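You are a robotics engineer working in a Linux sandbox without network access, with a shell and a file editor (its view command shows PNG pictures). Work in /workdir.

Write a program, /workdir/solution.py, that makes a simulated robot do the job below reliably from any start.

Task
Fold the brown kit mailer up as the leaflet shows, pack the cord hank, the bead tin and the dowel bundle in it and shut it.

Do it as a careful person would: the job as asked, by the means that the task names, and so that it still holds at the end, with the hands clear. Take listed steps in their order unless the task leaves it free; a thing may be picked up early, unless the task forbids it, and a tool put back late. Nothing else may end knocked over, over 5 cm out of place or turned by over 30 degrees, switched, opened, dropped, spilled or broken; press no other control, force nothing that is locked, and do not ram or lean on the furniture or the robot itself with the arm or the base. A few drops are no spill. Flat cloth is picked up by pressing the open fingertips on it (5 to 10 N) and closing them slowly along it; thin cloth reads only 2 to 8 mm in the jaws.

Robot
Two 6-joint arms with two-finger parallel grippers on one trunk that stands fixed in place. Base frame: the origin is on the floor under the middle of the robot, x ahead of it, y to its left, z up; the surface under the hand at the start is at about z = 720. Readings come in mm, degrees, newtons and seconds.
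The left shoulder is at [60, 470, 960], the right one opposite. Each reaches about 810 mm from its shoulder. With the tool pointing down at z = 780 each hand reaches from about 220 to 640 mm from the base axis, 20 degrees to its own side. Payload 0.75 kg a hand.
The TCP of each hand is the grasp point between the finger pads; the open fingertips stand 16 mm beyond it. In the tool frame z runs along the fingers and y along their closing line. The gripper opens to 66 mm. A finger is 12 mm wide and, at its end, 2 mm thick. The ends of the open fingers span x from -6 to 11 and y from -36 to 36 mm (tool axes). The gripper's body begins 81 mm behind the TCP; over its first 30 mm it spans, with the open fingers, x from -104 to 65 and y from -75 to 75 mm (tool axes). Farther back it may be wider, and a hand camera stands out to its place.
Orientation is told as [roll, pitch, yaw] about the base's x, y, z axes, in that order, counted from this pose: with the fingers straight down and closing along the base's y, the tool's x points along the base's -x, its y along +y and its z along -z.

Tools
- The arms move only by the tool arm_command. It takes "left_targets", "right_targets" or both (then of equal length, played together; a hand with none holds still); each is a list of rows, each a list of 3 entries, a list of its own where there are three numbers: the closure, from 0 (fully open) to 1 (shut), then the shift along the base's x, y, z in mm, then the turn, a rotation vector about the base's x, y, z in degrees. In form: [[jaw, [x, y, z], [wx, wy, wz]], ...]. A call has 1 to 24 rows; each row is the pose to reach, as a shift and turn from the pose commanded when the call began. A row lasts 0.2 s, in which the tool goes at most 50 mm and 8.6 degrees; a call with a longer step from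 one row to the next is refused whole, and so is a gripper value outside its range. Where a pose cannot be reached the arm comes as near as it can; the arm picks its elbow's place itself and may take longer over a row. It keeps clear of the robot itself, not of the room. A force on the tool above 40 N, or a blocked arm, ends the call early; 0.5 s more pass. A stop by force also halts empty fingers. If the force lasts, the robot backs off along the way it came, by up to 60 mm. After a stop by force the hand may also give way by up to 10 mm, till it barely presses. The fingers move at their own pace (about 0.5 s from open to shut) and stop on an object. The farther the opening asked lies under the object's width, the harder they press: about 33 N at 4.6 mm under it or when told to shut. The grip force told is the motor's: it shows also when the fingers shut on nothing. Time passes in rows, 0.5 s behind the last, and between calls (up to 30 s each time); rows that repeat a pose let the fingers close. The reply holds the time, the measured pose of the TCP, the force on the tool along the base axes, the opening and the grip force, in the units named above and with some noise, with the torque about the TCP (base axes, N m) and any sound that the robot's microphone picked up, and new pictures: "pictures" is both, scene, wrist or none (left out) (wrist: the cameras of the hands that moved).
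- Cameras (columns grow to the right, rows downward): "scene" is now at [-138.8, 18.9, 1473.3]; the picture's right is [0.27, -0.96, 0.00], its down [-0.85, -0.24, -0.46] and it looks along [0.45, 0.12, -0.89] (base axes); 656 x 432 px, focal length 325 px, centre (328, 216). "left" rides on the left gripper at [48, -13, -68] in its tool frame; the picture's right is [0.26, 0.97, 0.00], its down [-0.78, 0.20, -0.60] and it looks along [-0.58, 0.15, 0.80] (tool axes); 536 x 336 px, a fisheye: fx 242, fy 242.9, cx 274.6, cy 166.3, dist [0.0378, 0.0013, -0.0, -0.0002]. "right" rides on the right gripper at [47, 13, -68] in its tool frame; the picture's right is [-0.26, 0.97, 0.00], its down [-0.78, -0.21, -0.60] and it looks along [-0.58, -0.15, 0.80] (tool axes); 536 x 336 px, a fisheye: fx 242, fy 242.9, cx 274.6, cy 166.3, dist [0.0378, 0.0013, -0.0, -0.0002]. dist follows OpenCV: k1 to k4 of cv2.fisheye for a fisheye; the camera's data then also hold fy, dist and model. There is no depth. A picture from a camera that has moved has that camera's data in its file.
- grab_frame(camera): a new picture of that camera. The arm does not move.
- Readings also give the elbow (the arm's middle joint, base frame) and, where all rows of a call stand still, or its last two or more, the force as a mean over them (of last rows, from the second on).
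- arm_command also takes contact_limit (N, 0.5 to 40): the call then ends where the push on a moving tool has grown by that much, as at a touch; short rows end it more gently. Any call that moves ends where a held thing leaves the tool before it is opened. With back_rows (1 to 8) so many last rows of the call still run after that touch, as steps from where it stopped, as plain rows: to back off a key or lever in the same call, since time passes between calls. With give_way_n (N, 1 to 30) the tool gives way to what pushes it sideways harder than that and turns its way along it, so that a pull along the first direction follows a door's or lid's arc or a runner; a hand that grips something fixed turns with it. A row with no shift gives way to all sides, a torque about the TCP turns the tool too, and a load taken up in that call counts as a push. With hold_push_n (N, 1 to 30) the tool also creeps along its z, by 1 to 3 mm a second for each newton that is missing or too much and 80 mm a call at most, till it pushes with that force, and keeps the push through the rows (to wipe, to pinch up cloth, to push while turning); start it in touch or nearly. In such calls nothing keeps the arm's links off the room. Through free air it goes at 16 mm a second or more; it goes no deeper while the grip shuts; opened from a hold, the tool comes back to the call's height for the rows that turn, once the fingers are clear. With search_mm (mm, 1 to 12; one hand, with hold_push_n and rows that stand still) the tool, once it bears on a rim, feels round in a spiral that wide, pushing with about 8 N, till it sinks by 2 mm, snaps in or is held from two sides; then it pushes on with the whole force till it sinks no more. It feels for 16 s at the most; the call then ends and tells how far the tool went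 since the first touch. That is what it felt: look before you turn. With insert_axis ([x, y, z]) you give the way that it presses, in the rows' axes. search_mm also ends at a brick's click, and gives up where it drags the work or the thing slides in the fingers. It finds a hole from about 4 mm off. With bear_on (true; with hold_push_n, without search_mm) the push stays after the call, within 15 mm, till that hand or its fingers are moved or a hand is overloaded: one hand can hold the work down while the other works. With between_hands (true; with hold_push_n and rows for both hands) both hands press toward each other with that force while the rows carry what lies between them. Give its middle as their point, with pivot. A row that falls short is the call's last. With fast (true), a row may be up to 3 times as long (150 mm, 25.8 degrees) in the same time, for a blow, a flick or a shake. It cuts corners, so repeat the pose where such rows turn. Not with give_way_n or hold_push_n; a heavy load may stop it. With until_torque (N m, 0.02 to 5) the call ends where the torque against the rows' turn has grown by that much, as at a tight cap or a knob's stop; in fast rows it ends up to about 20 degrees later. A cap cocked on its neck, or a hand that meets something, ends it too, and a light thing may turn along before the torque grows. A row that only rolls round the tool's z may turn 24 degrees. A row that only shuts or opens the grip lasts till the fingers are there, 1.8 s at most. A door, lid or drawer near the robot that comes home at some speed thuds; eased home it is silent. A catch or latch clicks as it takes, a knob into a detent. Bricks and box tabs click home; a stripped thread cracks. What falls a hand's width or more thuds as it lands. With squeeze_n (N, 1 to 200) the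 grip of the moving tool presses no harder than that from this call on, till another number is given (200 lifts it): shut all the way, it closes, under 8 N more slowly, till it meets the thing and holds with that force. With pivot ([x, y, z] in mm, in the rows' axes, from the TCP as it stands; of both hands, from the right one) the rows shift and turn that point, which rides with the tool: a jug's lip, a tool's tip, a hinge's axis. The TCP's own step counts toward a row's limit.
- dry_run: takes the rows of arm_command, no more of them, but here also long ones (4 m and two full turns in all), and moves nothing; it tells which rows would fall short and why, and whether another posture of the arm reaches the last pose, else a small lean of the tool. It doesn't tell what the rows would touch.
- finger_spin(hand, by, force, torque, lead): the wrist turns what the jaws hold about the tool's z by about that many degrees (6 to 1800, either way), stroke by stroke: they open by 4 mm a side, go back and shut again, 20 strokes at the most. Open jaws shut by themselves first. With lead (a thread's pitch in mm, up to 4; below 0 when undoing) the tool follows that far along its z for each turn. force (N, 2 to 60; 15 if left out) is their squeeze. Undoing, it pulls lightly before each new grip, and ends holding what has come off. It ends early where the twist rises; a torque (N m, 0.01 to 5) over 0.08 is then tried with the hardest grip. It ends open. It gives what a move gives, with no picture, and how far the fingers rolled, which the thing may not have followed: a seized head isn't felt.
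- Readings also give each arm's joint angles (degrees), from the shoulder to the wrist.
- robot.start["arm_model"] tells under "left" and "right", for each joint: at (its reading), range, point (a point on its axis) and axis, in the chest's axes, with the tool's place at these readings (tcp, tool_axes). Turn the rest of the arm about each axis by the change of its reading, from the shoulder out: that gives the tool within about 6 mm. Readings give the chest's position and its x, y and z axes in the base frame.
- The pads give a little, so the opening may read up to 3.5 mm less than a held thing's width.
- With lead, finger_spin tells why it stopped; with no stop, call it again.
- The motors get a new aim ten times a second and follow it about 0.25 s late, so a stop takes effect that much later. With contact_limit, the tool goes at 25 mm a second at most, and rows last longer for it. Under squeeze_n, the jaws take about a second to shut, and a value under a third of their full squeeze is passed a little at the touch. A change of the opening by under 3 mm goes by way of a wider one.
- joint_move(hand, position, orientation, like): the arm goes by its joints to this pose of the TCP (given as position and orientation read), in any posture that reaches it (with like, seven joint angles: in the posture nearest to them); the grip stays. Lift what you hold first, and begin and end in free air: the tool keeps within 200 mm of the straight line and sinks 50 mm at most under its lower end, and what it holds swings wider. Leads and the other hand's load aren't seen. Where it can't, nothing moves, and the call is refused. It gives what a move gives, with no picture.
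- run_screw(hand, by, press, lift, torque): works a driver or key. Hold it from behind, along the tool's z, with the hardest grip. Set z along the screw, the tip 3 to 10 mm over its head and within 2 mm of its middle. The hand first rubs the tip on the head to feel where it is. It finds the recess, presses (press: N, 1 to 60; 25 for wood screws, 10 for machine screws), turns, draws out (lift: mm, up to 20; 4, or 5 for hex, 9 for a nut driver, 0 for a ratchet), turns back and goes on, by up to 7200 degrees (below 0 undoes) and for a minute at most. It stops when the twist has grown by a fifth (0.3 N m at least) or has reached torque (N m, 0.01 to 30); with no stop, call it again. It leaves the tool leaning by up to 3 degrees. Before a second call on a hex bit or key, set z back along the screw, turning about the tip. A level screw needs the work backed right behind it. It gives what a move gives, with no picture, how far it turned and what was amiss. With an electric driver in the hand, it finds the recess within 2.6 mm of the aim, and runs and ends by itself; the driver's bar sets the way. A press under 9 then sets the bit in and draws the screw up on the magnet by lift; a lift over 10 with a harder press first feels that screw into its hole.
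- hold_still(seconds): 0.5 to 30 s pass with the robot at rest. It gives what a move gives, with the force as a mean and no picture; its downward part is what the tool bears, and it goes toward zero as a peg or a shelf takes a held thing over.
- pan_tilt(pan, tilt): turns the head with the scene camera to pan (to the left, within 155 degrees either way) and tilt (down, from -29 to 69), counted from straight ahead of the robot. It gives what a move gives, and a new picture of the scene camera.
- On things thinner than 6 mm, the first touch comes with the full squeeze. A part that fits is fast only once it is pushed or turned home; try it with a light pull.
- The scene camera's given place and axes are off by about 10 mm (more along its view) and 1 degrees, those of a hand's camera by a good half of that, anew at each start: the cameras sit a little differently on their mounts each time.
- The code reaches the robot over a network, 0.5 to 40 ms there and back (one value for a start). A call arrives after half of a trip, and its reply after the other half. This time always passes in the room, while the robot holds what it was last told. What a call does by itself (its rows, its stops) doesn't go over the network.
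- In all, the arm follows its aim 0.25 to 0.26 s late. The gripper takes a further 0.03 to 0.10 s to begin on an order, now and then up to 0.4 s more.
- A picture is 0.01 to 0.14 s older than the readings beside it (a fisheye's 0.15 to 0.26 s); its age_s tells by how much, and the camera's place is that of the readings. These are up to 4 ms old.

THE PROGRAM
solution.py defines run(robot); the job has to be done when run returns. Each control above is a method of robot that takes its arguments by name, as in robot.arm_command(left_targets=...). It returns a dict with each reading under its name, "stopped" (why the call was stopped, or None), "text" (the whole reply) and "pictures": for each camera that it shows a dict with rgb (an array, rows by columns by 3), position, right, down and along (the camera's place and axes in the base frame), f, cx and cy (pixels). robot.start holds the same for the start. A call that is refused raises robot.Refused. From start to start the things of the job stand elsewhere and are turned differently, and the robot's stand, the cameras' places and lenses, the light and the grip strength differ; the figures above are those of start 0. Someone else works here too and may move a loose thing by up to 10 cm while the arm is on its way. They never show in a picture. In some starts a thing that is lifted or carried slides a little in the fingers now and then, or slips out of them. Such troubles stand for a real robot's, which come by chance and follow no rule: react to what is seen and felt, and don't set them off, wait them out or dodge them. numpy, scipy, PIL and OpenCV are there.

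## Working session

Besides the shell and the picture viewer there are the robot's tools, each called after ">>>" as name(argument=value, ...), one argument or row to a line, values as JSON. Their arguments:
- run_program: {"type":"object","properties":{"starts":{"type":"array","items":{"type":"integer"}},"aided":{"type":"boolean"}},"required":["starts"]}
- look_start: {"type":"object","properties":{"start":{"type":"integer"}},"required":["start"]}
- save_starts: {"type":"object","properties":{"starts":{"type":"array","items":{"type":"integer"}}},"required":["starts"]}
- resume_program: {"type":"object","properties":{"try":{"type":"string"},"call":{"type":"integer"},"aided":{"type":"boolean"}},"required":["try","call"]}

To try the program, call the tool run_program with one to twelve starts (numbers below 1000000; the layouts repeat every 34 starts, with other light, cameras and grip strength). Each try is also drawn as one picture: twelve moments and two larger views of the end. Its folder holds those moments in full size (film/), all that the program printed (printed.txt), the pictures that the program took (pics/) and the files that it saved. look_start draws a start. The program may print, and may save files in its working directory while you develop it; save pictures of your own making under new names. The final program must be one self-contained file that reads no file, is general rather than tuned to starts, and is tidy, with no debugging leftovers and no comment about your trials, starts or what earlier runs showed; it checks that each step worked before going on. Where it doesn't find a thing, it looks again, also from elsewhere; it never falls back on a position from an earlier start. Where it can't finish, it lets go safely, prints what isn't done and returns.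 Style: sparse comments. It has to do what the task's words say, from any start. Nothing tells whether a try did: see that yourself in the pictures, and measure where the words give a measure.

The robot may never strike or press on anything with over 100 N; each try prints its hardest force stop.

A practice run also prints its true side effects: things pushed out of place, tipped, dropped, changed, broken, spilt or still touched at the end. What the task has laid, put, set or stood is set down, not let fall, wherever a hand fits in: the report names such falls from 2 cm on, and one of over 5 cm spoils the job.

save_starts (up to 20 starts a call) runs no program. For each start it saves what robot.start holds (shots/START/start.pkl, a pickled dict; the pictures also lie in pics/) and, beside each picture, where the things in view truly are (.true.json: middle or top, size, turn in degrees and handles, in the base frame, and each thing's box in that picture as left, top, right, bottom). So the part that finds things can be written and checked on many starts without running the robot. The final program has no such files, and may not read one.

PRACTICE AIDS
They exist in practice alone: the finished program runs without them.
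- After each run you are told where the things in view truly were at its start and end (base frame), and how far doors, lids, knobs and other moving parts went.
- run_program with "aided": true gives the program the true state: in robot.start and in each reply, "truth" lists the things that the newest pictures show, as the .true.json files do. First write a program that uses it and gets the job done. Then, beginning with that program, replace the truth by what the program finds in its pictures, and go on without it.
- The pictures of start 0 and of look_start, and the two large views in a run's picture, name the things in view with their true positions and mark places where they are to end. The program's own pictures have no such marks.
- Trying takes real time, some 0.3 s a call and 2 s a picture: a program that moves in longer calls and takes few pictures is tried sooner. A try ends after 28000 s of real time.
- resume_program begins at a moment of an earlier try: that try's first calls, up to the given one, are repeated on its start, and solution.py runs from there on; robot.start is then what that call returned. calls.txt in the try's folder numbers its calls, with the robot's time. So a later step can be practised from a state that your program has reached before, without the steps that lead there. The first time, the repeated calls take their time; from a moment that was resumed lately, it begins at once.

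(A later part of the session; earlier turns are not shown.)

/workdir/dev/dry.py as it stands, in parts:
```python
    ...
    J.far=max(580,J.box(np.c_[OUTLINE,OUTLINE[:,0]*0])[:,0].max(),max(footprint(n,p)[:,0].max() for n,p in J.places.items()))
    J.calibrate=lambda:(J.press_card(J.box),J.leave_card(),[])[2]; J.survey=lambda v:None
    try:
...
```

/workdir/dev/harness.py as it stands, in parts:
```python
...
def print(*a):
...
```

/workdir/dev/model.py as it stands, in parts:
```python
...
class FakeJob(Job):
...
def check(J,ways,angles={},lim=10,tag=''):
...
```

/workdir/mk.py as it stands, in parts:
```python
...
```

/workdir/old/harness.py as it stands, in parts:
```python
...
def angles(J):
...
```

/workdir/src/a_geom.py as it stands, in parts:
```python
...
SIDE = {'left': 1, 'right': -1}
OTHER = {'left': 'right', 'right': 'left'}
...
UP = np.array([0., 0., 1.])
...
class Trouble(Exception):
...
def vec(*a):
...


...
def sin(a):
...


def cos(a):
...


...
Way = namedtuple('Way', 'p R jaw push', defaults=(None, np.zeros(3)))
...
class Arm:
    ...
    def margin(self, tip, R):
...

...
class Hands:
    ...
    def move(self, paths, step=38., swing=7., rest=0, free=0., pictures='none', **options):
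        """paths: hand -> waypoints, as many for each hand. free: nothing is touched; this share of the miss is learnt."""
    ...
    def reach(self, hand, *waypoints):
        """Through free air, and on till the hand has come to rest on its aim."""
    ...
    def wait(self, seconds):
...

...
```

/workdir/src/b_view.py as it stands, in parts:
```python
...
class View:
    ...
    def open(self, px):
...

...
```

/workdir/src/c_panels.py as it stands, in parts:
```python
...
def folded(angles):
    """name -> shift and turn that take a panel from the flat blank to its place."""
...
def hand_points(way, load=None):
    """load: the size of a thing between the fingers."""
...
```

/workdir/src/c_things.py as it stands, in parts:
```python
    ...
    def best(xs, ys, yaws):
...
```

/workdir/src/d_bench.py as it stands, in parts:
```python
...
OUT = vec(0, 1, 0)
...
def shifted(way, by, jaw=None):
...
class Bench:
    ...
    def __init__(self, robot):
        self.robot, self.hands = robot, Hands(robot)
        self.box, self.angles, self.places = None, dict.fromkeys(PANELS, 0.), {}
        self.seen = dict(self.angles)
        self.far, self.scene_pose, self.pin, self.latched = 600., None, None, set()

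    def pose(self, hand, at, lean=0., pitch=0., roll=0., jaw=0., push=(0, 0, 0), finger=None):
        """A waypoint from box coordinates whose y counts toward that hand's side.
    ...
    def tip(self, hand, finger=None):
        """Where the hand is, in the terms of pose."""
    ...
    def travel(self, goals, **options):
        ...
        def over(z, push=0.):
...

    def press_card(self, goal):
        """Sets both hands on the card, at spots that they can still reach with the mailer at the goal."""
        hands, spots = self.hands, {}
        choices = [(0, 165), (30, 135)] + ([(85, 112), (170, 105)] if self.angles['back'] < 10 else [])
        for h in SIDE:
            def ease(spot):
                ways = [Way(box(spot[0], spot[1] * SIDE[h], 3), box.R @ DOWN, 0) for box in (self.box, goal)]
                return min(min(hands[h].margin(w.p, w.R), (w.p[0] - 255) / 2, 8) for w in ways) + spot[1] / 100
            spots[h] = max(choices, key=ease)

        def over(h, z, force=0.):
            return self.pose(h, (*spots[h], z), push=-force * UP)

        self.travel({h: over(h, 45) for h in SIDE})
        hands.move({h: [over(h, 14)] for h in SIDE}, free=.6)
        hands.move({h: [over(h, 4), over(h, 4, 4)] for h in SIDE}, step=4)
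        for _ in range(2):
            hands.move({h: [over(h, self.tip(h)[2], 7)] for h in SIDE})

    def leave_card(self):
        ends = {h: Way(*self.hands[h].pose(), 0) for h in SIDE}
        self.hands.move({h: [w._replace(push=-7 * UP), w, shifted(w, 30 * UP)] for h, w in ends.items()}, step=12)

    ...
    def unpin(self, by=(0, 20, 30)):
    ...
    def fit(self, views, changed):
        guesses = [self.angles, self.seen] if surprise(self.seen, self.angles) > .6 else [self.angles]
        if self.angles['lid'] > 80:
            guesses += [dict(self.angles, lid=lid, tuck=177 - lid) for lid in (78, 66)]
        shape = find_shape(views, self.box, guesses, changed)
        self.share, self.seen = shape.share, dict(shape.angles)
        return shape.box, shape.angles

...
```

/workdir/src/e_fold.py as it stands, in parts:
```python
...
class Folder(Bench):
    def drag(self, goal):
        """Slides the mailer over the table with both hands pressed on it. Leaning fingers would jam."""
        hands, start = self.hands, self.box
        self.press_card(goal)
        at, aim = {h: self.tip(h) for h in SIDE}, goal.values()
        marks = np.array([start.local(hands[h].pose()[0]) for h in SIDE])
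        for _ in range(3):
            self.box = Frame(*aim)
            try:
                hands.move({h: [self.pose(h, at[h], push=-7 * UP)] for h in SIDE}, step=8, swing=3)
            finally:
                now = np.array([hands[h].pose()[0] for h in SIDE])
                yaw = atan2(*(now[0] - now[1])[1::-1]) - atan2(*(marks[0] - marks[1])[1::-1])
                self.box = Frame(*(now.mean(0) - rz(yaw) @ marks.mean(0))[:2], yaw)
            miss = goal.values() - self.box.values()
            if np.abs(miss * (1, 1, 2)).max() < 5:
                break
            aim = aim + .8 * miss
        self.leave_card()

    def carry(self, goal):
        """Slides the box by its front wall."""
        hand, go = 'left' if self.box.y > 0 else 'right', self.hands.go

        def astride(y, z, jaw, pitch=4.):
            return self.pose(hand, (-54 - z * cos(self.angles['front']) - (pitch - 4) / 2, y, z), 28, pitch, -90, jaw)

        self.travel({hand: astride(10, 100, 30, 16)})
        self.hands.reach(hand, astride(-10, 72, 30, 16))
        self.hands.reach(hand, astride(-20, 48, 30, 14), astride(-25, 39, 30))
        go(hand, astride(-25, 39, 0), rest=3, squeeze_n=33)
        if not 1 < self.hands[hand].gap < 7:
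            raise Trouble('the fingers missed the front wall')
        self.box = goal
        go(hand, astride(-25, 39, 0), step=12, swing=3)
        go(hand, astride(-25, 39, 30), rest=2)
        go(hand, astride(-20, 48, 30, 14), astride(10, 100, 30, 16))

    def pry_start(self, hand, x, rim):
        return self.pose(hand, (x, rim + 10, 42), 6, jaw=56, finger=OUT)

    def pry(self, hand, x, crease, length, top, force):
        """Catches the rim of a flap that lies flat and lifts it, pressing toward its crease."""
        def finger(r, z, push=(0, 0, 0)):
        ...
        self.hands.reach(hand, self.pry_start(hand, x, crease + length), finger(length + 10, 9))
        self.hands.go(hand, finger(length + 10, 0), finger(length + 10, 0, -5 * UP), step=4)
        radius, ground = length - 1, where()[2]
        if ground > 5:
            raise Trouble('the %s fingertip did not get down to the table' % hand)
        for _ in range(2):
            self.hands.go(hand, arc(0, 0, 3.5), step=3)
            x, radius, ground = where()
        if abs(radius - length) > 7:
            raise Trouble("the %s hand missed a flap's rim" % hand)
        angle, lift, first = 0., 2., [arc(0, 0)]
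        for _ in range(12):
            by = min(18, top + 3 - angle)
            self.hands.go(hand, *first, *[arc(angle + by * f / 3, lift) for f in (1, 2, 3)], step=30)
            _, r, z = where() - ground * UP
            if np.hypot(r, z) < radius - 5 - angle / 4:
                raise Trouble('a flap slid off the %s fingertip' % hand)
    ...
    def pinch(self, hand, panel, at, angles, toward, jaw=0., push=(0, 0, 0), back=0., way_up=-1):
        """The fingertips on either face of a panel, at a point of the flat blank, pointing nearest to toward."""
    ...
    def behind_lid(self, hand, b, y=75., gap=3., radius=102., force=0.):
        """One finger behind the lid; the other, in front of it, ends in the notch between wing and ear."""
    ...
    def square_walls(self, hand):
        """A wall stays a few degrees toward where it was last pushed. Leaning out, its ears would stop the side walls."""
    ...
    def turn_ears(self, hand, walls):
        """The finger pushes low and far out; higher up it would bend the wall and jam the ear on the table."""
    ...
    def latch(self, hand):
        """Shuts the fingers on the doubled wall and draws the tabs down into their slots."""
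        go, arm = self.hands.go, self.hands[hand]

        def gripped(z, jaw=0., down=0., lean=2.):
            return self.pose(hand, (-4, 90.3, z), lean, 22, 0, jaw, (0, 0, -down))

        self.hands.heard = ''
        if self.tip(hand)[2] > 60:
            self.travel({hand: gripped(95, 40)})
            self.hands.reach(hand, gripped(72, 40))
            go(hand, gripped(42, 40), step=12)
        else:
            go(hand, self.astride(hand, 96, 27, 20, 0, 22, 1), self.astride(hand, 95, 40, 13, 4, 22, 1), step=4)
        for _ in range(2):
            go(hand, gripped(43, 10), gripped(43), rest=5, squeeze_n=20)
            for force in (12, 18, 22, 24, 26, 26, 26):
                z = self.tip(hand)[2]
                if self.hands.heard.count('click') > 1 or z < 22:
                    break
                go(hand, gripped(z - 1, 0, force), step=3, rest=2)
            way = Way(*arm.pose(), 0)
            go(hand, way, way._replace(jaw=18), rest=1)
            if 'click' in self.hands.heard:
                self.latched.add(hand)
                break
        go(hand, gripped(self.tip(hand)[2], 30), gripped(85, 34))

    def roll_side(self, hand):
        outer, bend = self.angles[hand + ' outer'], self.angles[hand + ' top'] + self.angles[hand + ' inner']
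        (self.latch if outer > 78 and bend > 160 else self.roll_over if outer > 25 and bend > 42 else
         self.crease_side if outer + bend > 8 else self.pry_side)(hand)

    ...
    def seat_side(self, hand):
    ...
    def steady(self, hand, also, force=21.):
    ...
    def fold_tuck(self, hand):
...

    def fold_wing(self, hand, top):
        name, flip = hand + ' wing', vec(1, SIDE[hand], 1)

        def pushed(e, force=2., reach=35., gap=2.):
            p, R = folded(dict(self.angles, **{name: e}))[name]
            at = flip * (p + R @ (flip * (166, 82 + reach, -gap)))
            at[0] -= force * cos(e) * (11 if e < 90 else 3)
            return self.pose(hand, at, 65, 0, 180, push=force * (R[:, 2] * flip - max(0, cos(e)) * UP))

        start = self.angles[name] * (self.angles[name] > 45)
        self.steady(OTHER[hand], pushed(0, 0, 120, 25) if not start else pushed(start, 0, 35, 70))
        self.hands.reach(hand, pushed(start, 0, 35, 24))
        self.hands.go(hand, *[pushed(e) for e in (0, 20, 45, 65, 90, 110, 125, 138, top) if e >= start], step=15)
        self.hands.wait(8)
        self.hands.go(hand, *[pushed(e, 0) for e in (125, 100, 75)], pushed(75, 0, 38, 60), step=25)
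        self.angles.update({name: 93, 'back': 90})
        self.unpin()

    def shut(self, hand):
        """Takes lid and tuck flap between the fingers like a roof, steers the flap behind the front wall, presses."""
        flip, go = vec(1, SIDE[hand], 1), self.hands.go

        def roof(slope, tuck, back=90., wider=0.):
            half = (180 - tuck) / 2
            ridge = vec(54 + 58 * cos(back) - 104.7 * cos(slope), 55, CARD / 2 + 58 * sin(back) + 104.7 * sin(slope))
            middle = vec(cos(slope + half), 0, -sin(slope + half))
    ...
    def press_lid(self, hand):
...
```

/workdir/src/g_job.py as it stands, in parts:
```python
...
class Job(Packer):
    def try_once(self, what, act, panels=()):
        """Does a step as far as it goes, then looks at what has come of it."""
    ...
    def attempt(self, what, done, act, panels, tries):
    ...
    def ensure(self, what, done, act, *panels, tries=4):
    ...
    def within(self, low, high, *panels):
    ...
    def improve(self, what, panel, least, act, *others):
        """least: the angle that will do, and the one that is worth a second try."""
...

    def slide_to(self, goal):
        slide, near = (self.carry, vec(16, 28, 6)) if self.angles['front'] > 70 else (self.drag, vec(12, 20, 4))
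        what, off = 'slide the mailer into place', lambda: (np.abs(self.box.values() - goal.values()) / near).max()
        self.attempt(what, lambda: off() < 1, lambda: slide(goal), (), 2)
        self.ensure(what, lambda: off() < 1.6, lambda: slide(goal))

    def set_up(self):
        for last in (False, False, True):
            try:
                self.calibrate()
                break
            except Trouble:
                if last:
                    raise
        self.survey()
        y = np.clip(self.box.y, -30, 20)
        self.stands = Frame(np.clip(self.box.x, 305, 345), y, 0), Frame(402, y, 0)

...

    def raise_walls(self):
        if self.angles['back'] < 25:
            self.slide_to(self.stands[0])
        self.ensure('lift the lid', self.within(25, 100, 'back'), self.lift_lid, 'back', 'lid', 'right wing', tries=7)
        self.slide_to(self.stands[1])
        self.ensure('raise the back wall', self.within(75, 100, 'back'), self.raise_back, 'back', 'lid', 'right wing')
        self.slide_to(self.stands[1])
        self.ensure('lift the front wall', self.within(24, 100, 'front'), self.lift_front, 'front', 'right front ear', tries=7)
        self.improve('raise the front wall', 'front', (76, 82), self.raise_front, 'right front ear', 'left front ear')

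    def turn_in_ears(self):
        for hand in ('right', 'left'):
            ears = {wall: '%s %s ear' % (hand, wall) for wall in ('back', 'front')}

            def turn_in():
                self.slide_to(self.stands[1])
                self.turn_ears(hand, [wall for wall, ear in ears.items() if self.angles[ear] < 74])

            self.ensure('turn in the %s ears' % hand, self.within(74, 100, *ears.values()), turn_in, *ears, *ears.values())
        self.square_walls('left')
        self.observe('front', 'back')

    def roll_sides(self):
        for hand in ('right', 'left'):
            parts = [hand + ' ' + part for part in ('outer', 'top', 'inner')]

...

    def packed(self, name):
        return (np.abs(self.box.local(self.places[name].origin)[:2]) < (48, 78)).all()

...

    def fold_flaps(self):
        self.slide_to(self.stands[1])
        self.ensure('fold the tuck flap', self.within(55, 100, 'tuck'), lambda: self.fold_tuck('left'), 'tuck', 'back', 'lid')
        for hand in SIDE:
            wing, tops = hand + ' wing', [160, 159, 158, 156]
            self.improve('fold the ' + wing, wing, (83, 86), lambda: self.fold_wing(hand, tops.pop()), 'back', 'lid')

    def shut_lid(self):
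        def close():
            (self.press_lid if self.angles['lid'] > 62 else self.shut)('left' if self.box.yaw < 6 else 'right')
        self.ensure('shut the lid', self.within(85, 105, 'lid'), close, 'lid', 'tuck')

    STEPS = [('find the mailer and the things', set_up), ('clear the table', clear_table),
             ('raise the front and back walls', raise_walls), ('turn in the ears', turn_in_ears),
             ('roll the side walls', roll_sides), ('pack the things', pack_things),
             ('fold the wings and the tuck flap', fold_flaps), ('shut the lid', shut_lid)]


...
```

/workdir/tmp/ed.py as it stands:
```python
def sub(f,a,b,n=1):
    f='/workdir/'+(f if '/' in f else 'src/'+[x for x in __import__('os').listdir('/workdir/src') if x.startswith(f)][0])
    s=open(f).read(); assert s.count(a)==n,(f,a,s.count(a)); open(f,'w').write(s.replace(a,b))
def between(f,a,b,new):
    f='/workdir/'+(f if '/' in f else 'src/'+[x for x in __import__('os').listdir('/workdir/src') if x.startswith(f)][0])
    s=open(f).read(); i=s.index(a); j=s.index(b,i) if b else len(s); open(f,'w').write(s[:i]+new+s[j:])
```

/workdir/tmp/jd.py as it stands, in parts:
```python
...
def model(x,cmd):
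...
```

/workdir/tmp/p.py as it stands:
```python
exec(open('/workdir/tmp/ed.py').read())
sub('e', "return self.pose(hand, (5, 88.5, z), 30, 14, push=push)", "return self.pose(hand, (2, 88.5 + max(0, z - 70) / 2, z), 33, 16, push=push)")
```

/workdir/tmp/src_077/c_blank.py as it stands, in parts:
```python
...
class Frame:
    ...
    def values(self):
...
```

```bash
cd /workdir; sed -n '255,259p' runs/081_start10/calls.txt | cut -c1-300; for s in 8 2; do python3 dev/lg.py 081_start$s 305 335 'rO|rT|rI' | grep -E ' (latch|press_ridge):' | cut -c1-170 | head -16; done; python3 dev/lg.py 081_start8 54 100 'rW|B|Lid' | grep -E ' (pry):' | cut -c1-170 | head -24
```

```text
255 667.2 s arm_command
256 669.1 s arm_command
257 670.8 s arm_command
258 672.8 s arm_command
259 674.1 s arm_command
316 latch:1447 R(-6 -86 40.2)e(-2 3 -0)f(6 9 -7)g13 box 404 -2 731 1/6 rI=101 rO=89 rT=72
317 latch:1449 R(-4 -89 42.5)e(-0 1 -0)f(-5 -6 2)g12 box 405 -5 732 1/6 rI=102 rO=89 rT=72
318 latch:1454 R(-11 -98 27.0)e(-7 -7 -14)f(2 3 4)g8 box 402 -11 722 1/0 rI=110 rO=90 rT=70
319 latch:1454 R(-9 -96 22.4)e(-5 -6 -4)f(-7 -6 28)g9 box 403 -10 721 1/0 rI=101 rO=90 rT=80 heard: click, click
320 latch:1456 R(-7 -95 25.8)e(2 2 3)f(-0 -1 -4)g18 box 403 -10 721 1/0 rI=101 rO=90 rT=78
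321 latch:1460 R(-3 -88 85.5)e(1 2 1)f(3 3 -6)g34 box 403 -10 721 1/0 rI=101 rO=90 rT=78
326 press_ridge:1473 R(1 -88 71.4)e(1 -1 -1)f(1 -1 4)g0 box 403 -10 721 1/0 rI=101 rO=90 rT=78
327 press_ridge:1474 R(-0 -87 61.4)e(-0 0 -2)f(2 2 14)g0 box 403 -10 721 1/0 rI=101 rO=90 rT=78
328 press_ridge:1478 R(-0 -87 60.7)e(-0 -0 -2)f(4 3 21)g0 box 403 -10 722 1/0 rI=97 rO=90 rT=83
305 latch:1454 R(-4 -92 41.5)e(0 -2 1)f(1 1 27)g10 box 401 -22 722 0/0 rI=105 rO=90 rT=70
306 latch:1454 R(-4 -92 41.2)e(0 -2 1)f(1 -1 28)g10 box 401 -22 722 0/0 rI=106 rO=90 rT=70
307 latch:1454 R(-4 -92 39.6)e(0 -2 -1)f(4 3 29)g10 box 401 -22 722 0/0 rI=106 rO=90 rT=70
308 latch:1454 R(-4 -92 38.3)e(-0 -2 -0)f(4 3 30)g10 box 401 -22 722 0/0 rI=106 rO=90 rT=70
309 latch:1454 R(-4 -92 36.6)e(-0 -2 -1)f(0 -0 29)g10 box 401 -22 723 0/1 rI=106 rO=90 rT=70
310 latch:1456 R(-4 -91 37.3)e(1 1 1)f(-2 -2 -6)g18 box 401 -22 721 0/0 rI=109 rO=90 rT=70
311 latch:1449 R(-3 -91 42.8)e(1 -1 -0)f(2 2 -6)g9 box 402 -22 726 0/0 rI=109 rO=90 rT=69
312 latch:1454 R(-5 -93 37.9)e(-1 -3 -4)f(-0 -1 13)g9 box 400 -23 722 0/0 rI=109 rO=90 rT=69
313 latch:1454 R(-5 -93 35.4)e(-1 -3 -2)f(-1 -1 25)g9 box 400 -23 722 0/0 rI=100 rO=90 rT=80 heard: click, click
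314 latch:1456 R(-5 -92 35.6)e(0 1 0)f(-1 -2 -4)g18 box 400 -23 721 0/0 rI=100 rO=90 rT=80
315 latch:1460 R(-4 -90 84.7)e(-0 0 -0)f(2 1 -6)g34 box 400 -23 721 0/0 rI=100 rO=90 rT=80
320 press_ridge:1473 R(1 -87 73.0)e(1 0 1)f(1 2 4)g0 box 400 -23 721 0/0 rI=100 rO=90 rT=80
321 press_ridge:1474 R(-1 -88 61.4)e(-1 -1 -2)f(5 5 11)g0 box 400 -23 721 0/0 rI=100 rO=90 rT=80
322 press_ridge:1478 R(-1 -88 60.9)e(-1 -1 -2)f(5 4 23)g0 box 400 -23 721 0/0 rI=96 rO=90 rT=84
58 pry:1199 R(175 -115 13.7)e(1 -1 2)f(-2 -2 4)g56 box 312 -8 722 0/0
59 pry:1200 R(175 -114 2.0)e(1 -0 -1)f(6 5 11)g56 box 312 -8 722 0/0
60 pry:1205 R(173 -100 2.4)e(-1 3 0)f(-11 -16 7)g57 box 312 -8 722 0/0
61 pry:1205 R(173 -99 2.3)e(0 0 -0)f(-10 -17 7)g58 box 312 -8 722 0/0
62 pry:1212 R(175 -97 16.1)e(2 1 -0)f(2 -6 -6)g57 box 312 -8 722 0/0 rW=16
63 pry:1212 R(176 -94 22.0)e(3 1 0)f(1 -7 -5)g57 box 312 -8 722 0/0 rW=24
64 pry:1219 R(174 -109 28.0)e(1 1 -1)f(13 9 -5)g56 box 312 -8 722 0/0 rW=5
65 pry:1199 R(172 -115 9.8)e(-2 -0 -2)f(-5 -4 3)g56 box 312 -8 722 0/0 rW=5
66 pry:1199 R(175 -113 12.5)e(1 1 1)f(-10 -7 2)g56 box 312 -8 722 0/0 rW=5
67 pry:1200 R(175 -113 1.9)e(1 1 -1)f(4 3 9)g56 box 312 -8 722 0/0 rW=5
68 pry:1205 R(169 -97 2.4)e(-5 6 0)f(-15 -18 6)g58 box 312 -8 722 0/0 rW=5
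69 pry:1205 R(169 -97 2.5)e(1 0 -0)f(11 -1 0)g58 box 312 -8 722 0/0 rW=5
77 pry:1199 R(174 -115 11.4)e(-0 -1 -1)f(-9 -7 4)g56 box 312 -7 722 0/0 rW=7
78 pry:1200 R(176 -115 1.7)e(2 -1 -1)f(4 2 11)g56 box 312 -7 722 0/0 rW=7
79 pry:1205 R(173 -99 2.2)e(-1 5 0)f(-13 -18 8)g57 box 312 -7 722 0/0 rW=7
80 pry:1205 R(174 -98 2.2)e(1 1 -0)f(-15 -19 7)g57 box 312 -7 722 0/0 rW=7
81 pry:1212 R(176 -93 18.6)e(3 3 3)f(1 -7 -6)g57 box 314 -7 722 1/0 rW=26
82 pry:1219 R(176 -108 24.4)e(3 2 0)f(13 9 -5)g56 box 314 -7 722 1/0 rW=8
83 pry:1199 R(175 -115 11.1)e(1 -1 -1)f(-7 -4 4)g56 box 314 -7 722 1/0 rW=8
84 pry:1200 R(175 -115 1.7)e(1 -1 -1)f(7 5 11)g55 box 314 -7 722 1/0 rW=8
85 pry:1205 R(169 -96 2.4)e(-5 7 1)f(-15 -19 8)g57 box 314 -7 722 1/0 rW=8
86 pry:1205 R(169 -96 2.4)e(0 0 -0)f(-13 -21 5)g57 box 314 -7 722 1/0 rW=8
94 pry:1199 R(176 -112 13.8)e(2 2 2)f(2 3 3)g56 box 313 -7 722 1/0 rW=8
95 pry:1199 R(173 -114 11.8)e(-1 -0 -0)f(13 10 -6)g56 box 313 -7 722 1/0 rW=8
```

```bash
cd /workdir; cat > tmp/w2.py <<'E'
exec(open('/workdir/dev/model.py').read())
A={'front':86,'back':85,'lid':1,'tuck':77,'left wing':88,'right wing':88}
for h in SIDE: A.update({h+' outer':90,h+' top':90,h+' inner':90,h+' front ear':90,h+' back ear':90})
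for box in (Frame(402,20,3),Frame(360,20,20),Frame(360,20,-20)):
  J=FakeJob(box); hand='left'
  for base in (4,10,14):
    def astride(y,z,jaw,pitch=base): return J.pose(hand,(-54-z*cos(86)-(pitch-4)/2,y,z),28,pitch,-90,jaw)
    for a in ((10,100,30,16),(-10,72,30,16),(-20,48,30,14),(-25,39,30)): check(J,{hand:astride(*a)},A,14,'%s %s'%(base,a))
# lift_lid reach
for x in (300,325,345,352,360):
  print(x,end=': ')
  for y in (-45,0,40):
    for yaw in (-6,0,6):
      J=FakeJob(Frame(x,y,yaw)); ws=[J.pose('right',(174,142,0),6,jaw=56,finger=OUT),J.pose('right',(174,122,0),6,jaw=56,finger=OUT),J.pose('right',(174,142,42),6,jaw=56,finger=OUT),J.pose('right',(174,106,3),57,0,-180,60,finger=OUT),J.behind_lid('right',5,100,0,120)]
      l=[J.pose('left',(165,40,3),35),J.pose('left',(-5,20,3),25,5,-90)]
      print('%d/%d/%d'%(min(J.hands['right'].margin(w.p,w.R) for w in ws),min(J.hands['left'].margin(w.p,w.R) for w in l),hand_points(l[1])[:,0].min()),end=' ')
    print('|',end=' ')
  print()
E
python3 tmp/w2.py
```

```text
4 (10, 100, 30, 16) |l m8
4 (-10, 72, 30, 16) |l m6
4 (-20, 48, 30, 14) |l m5 f-/front 6
4 (-25, 39, 30) |l m16 f+/front 13 f-/front 13
10 (10, 100, 30, 16) |l m8
10 (-10, 72, 30, 16) |l m6
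10 (-20, 48, 30, 14) |l m5 f-/front 6
10 (-25, 39, 30) |l m9 f-/front 9
14 (10, 100, 30, 16) |l m8
14 (-10, 72, 30, 16) |l m6
14 (-20, 48, 30, 14) |l m5 f-/front 6
14 (-25, 39, 30) |l m5 f-/front 5
4 (10, 100, 30, 16) |l m18 rail/deck 17 house/deck 24
4 (-10, 72, 30, 16) |l m17
4 (-20, 48, 30, 14) |l m13 f-/front 6
4 (-25, 39, 30) |l m-1 f+/front 13 f-/front 13
10 (10, 100, 30, 16) |l m18 rail/deck 17 house/deck 24
10 (-10, 72, 30, 16) |l m17
10 (-20, 48, 30, 14) |l m13 f-/front 6
10 (-25, 39, 30) |l m11 f-/front 9
14 (10, 100, 30, 16) |l m18 rail/deck 17 house/deck 24
14 (-10, 72, 30, 16) |l m17
14 (-20, 48, 30, 14) |l m13 f-/front 6
14 (-25, 39, 30) |l m13 f-/front 5
4 (10, 100, 30, 16) |l m11
4 (-10, 72, 30, 16) |l m8
4 (-20, 48, 30, 14) |l m9 f-/front 6
4 (-25, 39, 30) |l m23 f+/front 13 f-/front 13
10 (10, 100, 30, 16) |l m11
10 (-10, 72, 30, 16) |l m8
10 (-20, 48, 30, 14) |l m9 f-/front 6
10 (-25, 39, 30) |l m14 f-/front 9
14 (10, 100, 30, 16) |l m11
14 (-10, 72, 30, 16) |l m8
14 (-20, 48, 30, 14) |l m9 f-/front 6
14 (-25, 39, 30) |l m8 f-/front 5
300: 22/5/215 19/11/209 15/9/199 | 18/10/215 14/7/209 9/4/199 | 13/8/215 7/4/209 0/1/199 | 
325: 19/0/240 15/7/234 11/12/224 | 14/7/240 9/9/234 3/7/224 | 8/11/240 1/7/234 -10/4/224 | 
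345: 16/-7/260 12/2/254 6/9/244 | 10/3/260 4/9/254 -5/9/244 | 3/9/260 -10/9/254 -10/6/244 | 
352: 15/-14/267 10/1/261 5/7/251 | 9/1/267 2/8/261 -10/10/251 | 1/7/267 -10/10/261 -10/7/251 | 
360: 13/-14/275 8/-1/269 2/6/259 | 7/0/275 0/6/269 -10/10/259 | -1/6/275 -10/11/269 -10/7/259 | 
```

```bash
cd /workdir; cat > tmp/e82.py <<'E'
exec(open('/workdir/tmp/ed.py').read())
sub('e_f', "hands.move({h: [self.pose(h, at[h], push=-7 * UP)] for h in SIDE}, step=8, swing=3)", "hands.move({h: [self.pose(h, at[h], push=-PRESS * UP)] for h in SIDE}, step=8, swing=3)")
sub('d_b', "hands.move({h: [over(h, self.tip(h)[2], 7)] for h in SIDE})", "hands.move({h: [over(h, self.tip(h)[2], force)] for h in SIDE})")
sub('d_b', "def press_card(self, goal):", "def press_card(self, goal, force=7.):")
sub('d_b', "self.hands.move({h: [w._replace(push=-7 * UP), w, shifted(w, 30 * UP)] for h, w in ends.items()}, step=12)",
           "self.hands.move({h: [w._replace(push=self.hands[h].push), w, shifted(w, 30 * UP)] for h, w in ends.items()}, step=12)")
sub('e_f', "push=-PRESS * UP", "push=-force * UP")
sub('e_f', "def drag(self, goal):", "def drag(self, goal, force=11.):")
sub('e_f', "        self.press_card(goal)\n", "        self.press_card(goal, force)\n")
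between('e_f', "    def carry(self, goal):", "    def pry_start", '''    def carry(self, goal):
        """Slides the box by its front wall."""
        def astride(hand, y, z, jaw, pitch=4.):
            return self.pose(hand, (-54 - z * cos(self.angles['front']) - (pitch - 4) / 2, y, z), 28, pitch, -90, jaw)

        def way_in(hand):
            return astride(hand, 10, 100, 30, 16), astride(hand, -10, 72, 30, 16), astride(hand, -20, 48, 30, 14), astride(hand, -25, 39, 30)

        hand, go = max(SIDE, key=lambda h: min(self.hands[h].margin(w.p, w.R) for w in way_in(h))), self.hands.go
        ways = way_in(hand)
        self.travel({hand: ways[0]})
        self.hands.reach(hand, ways[1])
        self.hands.reach(hand, *ways[2:])
        go(hand, ways[3]._replace(jaw=0), rest=3, squeeze_n=33)
        if not 1 < self.hands[hand].gap < 7:
            raise Trouble('the fingers missed the front wall')
        self.box = goal
        ways = way_in(hand)
        go(hand, ways[3]._replace(jaw=0), step=12, swing=3)
        go(hand, ways[3], rest=2)
        go(hand, ways[2], ways[0])

''')
sub('e_f', "if abs(radius - length) > 7:", "if not -12 < radius - length < 7:")
between('e_f', "            go(hand, gripped(42, 40), step=12)", "    def roll_side", '''            go(hand, gripped(32, 40), step=12)
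        else:
            go(hand, self.astride(hand, 96, 27, 20, 0, 22, 1), self.astride(hand, 95, 29, 15, 2, 22, 1), step=4)
        for height in (30, 20):
            go(hand, gripped(height, 14), gripped(height), rest=5, squeeze_n=20)
            for force in (12, 18, 22, 26, 26):
                z = self.tip(hand)[2]
                if self.hands.heard.count('click') > 1 or z < 12:
                    break
                go(hand, gripped(z - 1, 0, force), step=3, rest=2)
            way = Way(*arm.pose(), 0)
            go(hand, way, way._replace(jaw=18), rest=1)
            if 'click' in self.hands.heard:
                self.latched.add(hand)
                break
        go(hand, gripped(self.tip(hand)[2], 30), gripped(85, 34))

''')
between('e_f', "    def fold_wing(self, hand, top):", "    def shut(self", '''    def crease_wing(self, hand):
        """Starts the fold in a pinch. Pushed while it is flat, the wing would take the lid along."""
        name, start = hand + ' wing', self.angles[hand + ' wing']

        def pinched(e, jaw=0., back=0.):
            toward = -cos(59) * vec(-sin(e), cos(e), 0) - sin(59) * UP
            return self.pinch(hand, name, (176, 114), dict(self.angles, **{name: e}), toward, jaw, back=back)

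        self.steady(OTHER[hand], pinched(start, 40, 75))
        self.hands.reach(hand, pinched(start, 40, 40))
        self.hands.reach(hand, pinched(start, 40))
        self.hands.go(hand, pinched(start), rest=3, squeeze_n=33)
        if not 1 < self.hands[hand].gap < 7:
            raise Trouble('the fingers missed the ' + name)
        self.hands.go(hand, *map(pinched, (*np.arange(start + 10, 60, 10), 66)), step=8, swing=5)
        self.hands.wait(2)
        self.hands.go(hand, *map(pinched, (56, 46, 38)), pinched(38, 24), rest=2)
        self.hands.go(hand, pinched(38, 24, 60))
        self.angles[name] = 36
        self.unpin()

    def fold_wing(self, hand, top):
        name, flip, start = hand + ' wing', vec(1, SIDE[hand], 1), self.angles[hand + ' wing']

        def pushed(e, force=2., gap=2.):
            p, R = folded(dict(self.angles, **{name: e}))[name]
            at = flip * (p + R @ (flip * (166, 117, -gap)))
            at[0] -= force * np.interp(e, (65, 90, 150), (4.5, 0, -2.6))
            return self.pose(hand, at, 65, 0, 180, push=force * (R[:, 2] * flip - max(0, cos(e)) * UP))

        self.steady(OTHER[hand], pushed(start, 0, 70))
        self.hands.reach(hand, pushed(start, 0, 24))
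        self.hands.go(hand, *[pushed(e) for e in (start, 45, 65, 90, 110, 125, 138, top) if e >= start], step=12)
        self.hands.wait(8)
        self.hands.go(hand, *[pushed(e, 0) for e in (125, 100, 75)], pushed(75, 0, 60), step=25)
        self.angles[name] = 88
        self.unpin()

''')
between('g_j', "    def slide_to(self, goal):", "    def set_up", '''    def slide_to(self, goal):
        slide, near = (self.carry, vec(16, 28, 6)) if self.angles['front'] > 70 else (self.drag, vec(10, 15, 3.5))
        self.attempt('slide the mailer into place', lambda: (np.abs(self.box.values() - goal.values()) < near).all(),
                     lambda: slide(goal), (), 3)

    def in_place(self, act, stand=1):
        """The same act, once the mailer is where the hands reach best."""
        def placed():
            self.slide_to(self.stands[stand])
            act()
        return placed

''')
sub('g_j', """        y = np.clip(self.box.y, -30, 20)
        self.stands = Frame(np.clip(self.box.x, 305, 345), y, 0), Frame(402, y, 0)""", """        y = np.clip(self.box.y, -20, 10)
        self.stands = Frame(np.clip(self.box.x, 308, 320), y, 0), Frame(402, y, 0)""")
between('g_j', "    def raise_walls(self):", "    def packed(self", '''    def raise_walls(self):
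        self.ensure('lift the lid', self.within(25, 100, 'back'), self.in_place(self.lift_lid, 0), 'back', 'lid', 'right wing', tries=7)
        self.ensure('raise the back wall', self.within(75, 100, 'back'), self.in_place(self.raise_back), 'back', 'lid', 'right wing')
        self.ensure('lift the front wall', self.within(24, 100, 'front'), self.in_place(self.lift_front), 'front', 'right front ear', tries=7)
        self.improve('raise the front wall', 'front', (76, 82), self.raise_front, 'right front ear', 'left front ear')

    def turn_in_ears(self):
        for hand in ('right', 'left'):
            ears = {wall: '%s %s ear' % (hand, wall) for wall in ('back', 'front')}
            turn_in = self.in_place(lambda: self.turn_ears(hand, [wall for wall, ear in ears.items() if self.angles[ear] < 74]))
            self.ensure('turn in the %s ears' % hand, self.within(74, 100, *ears.values()), turn_in, *ears, *ears.values())
        self.try_once('square the walls', lambda: self.square_walls('left'), ('front', 'back'))

    def roll_sides(self):
        for hand in ('right', 'left'):
            parts = [hand + ' ' + part for part in ('outer', 'top', 'inner')]

            def rolled():
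                return hand in self.latched and self.angles[parts[0]] > 78 and sum(map(self.angles.get, parts[1:])) > 150

            self.ensure('roll the %s wall' % hand, rolled, self.in_place(lambda: self.roll_side(hand)), *parts, tries=12)
            self.fixed.update(dict.fromkeys(parts + [hand + ' front ear', hand + ' back ear'], 90.))
            self.try_once('seat the %s wall' % hand, lambda: self.seat_side(hand))

''')
between('g_j', "    def fold_flaps(self):", "    STEPS = [", '''    def fold_flaps(self):
        self.ensure('fold the tuck flap', self.within(55, 100, 'tuck'), self.in_place(lambda: self.fold_tuck('left')), 'tuck', 'back', 'lid')
        for hand in SIDE:
            wing, tops = hand + ' wing', [160, 159, 158, 156]
            self.ensure('crease the ' + wing, self.within(24, 115, wing), self.in_place(lambda: self.crease_wing(hand)), wing, 'back', 'lid')
            self.improve('fold the ' + wing, wing, (83, 86), self.in_place(lambda: self.fold_wing(hand, tops.pop())), 'back', 'lid')

    def shut_lid(self):
        def close():
            hand = 'left' if self.box.yaw < 6 else 'right'
            self.press_lid(hand) if self.angles['lid'] > 62 else self.in_place(lambda: self.shut(hand))()
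        self.ensure('shut the lid', self.within(85, 105, 'lid'), close, 'lid', 'tuck')

''')
sub('d_b', "        self.seen = dict(self.angles)\n", "        self.seen, self.fixed = dict(self.angles), {}\n")
sub('d_b', """        self.share, self.seen = shape.share, dict(shape.angles)
        return shape.box, shape.angles""", """        self.share, self.seen = shape.share, dict(shape.angles, **self.fixed)
        return shape.box, dict(self.seen)""")
E
python3 tmp/e82.py && sed -i 's/J.survey=lambda v:None/J.survey=lambda:None; J.observe=lambda *a:(J.views({h:J.station(h) for h in SIDE}),J.angles.update(J.fixed))[0]/' dev/dry.py && timeout 560 python3 dev/dry.py 0 1 3 7 9 13 | cut -c1-420
```

```text
0 345 calls 912 s cpu 11: park dowe [ 355 -247    6]>[ 360 -290    0]; park cord [363 245 143]>[360 320   0]; roll_over hands 15; put hands 16
1 325 calls 901 s cpu 9: roll_over hands 15; put hands 16
3 334 calls 902 s cpu 9: park dowe [ 378 -204 -136]>[ 380 -290    0]; roll_over hands 15; put hands 16
7 346 calls 916 s cpu 12: park dowe [ 448 -257   89]>[ 450 -320    0]; park cord [456 221 -76]>[460 290   0]; roll_over hands 15; put hands 16
9 337 calls 913 s cpu 10: park dowe [ 532 -147  -83]>[ 540 -270   45]; roll_over hands 15; put hands 16
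13 335 calls 908 s cpu 10: park cord [ 517  220 -129]>[530 230  90]; roll_over hands 15; put hands 16
```

```bash
cd /workdir; ./mk.py
```

```text
(no output)
```

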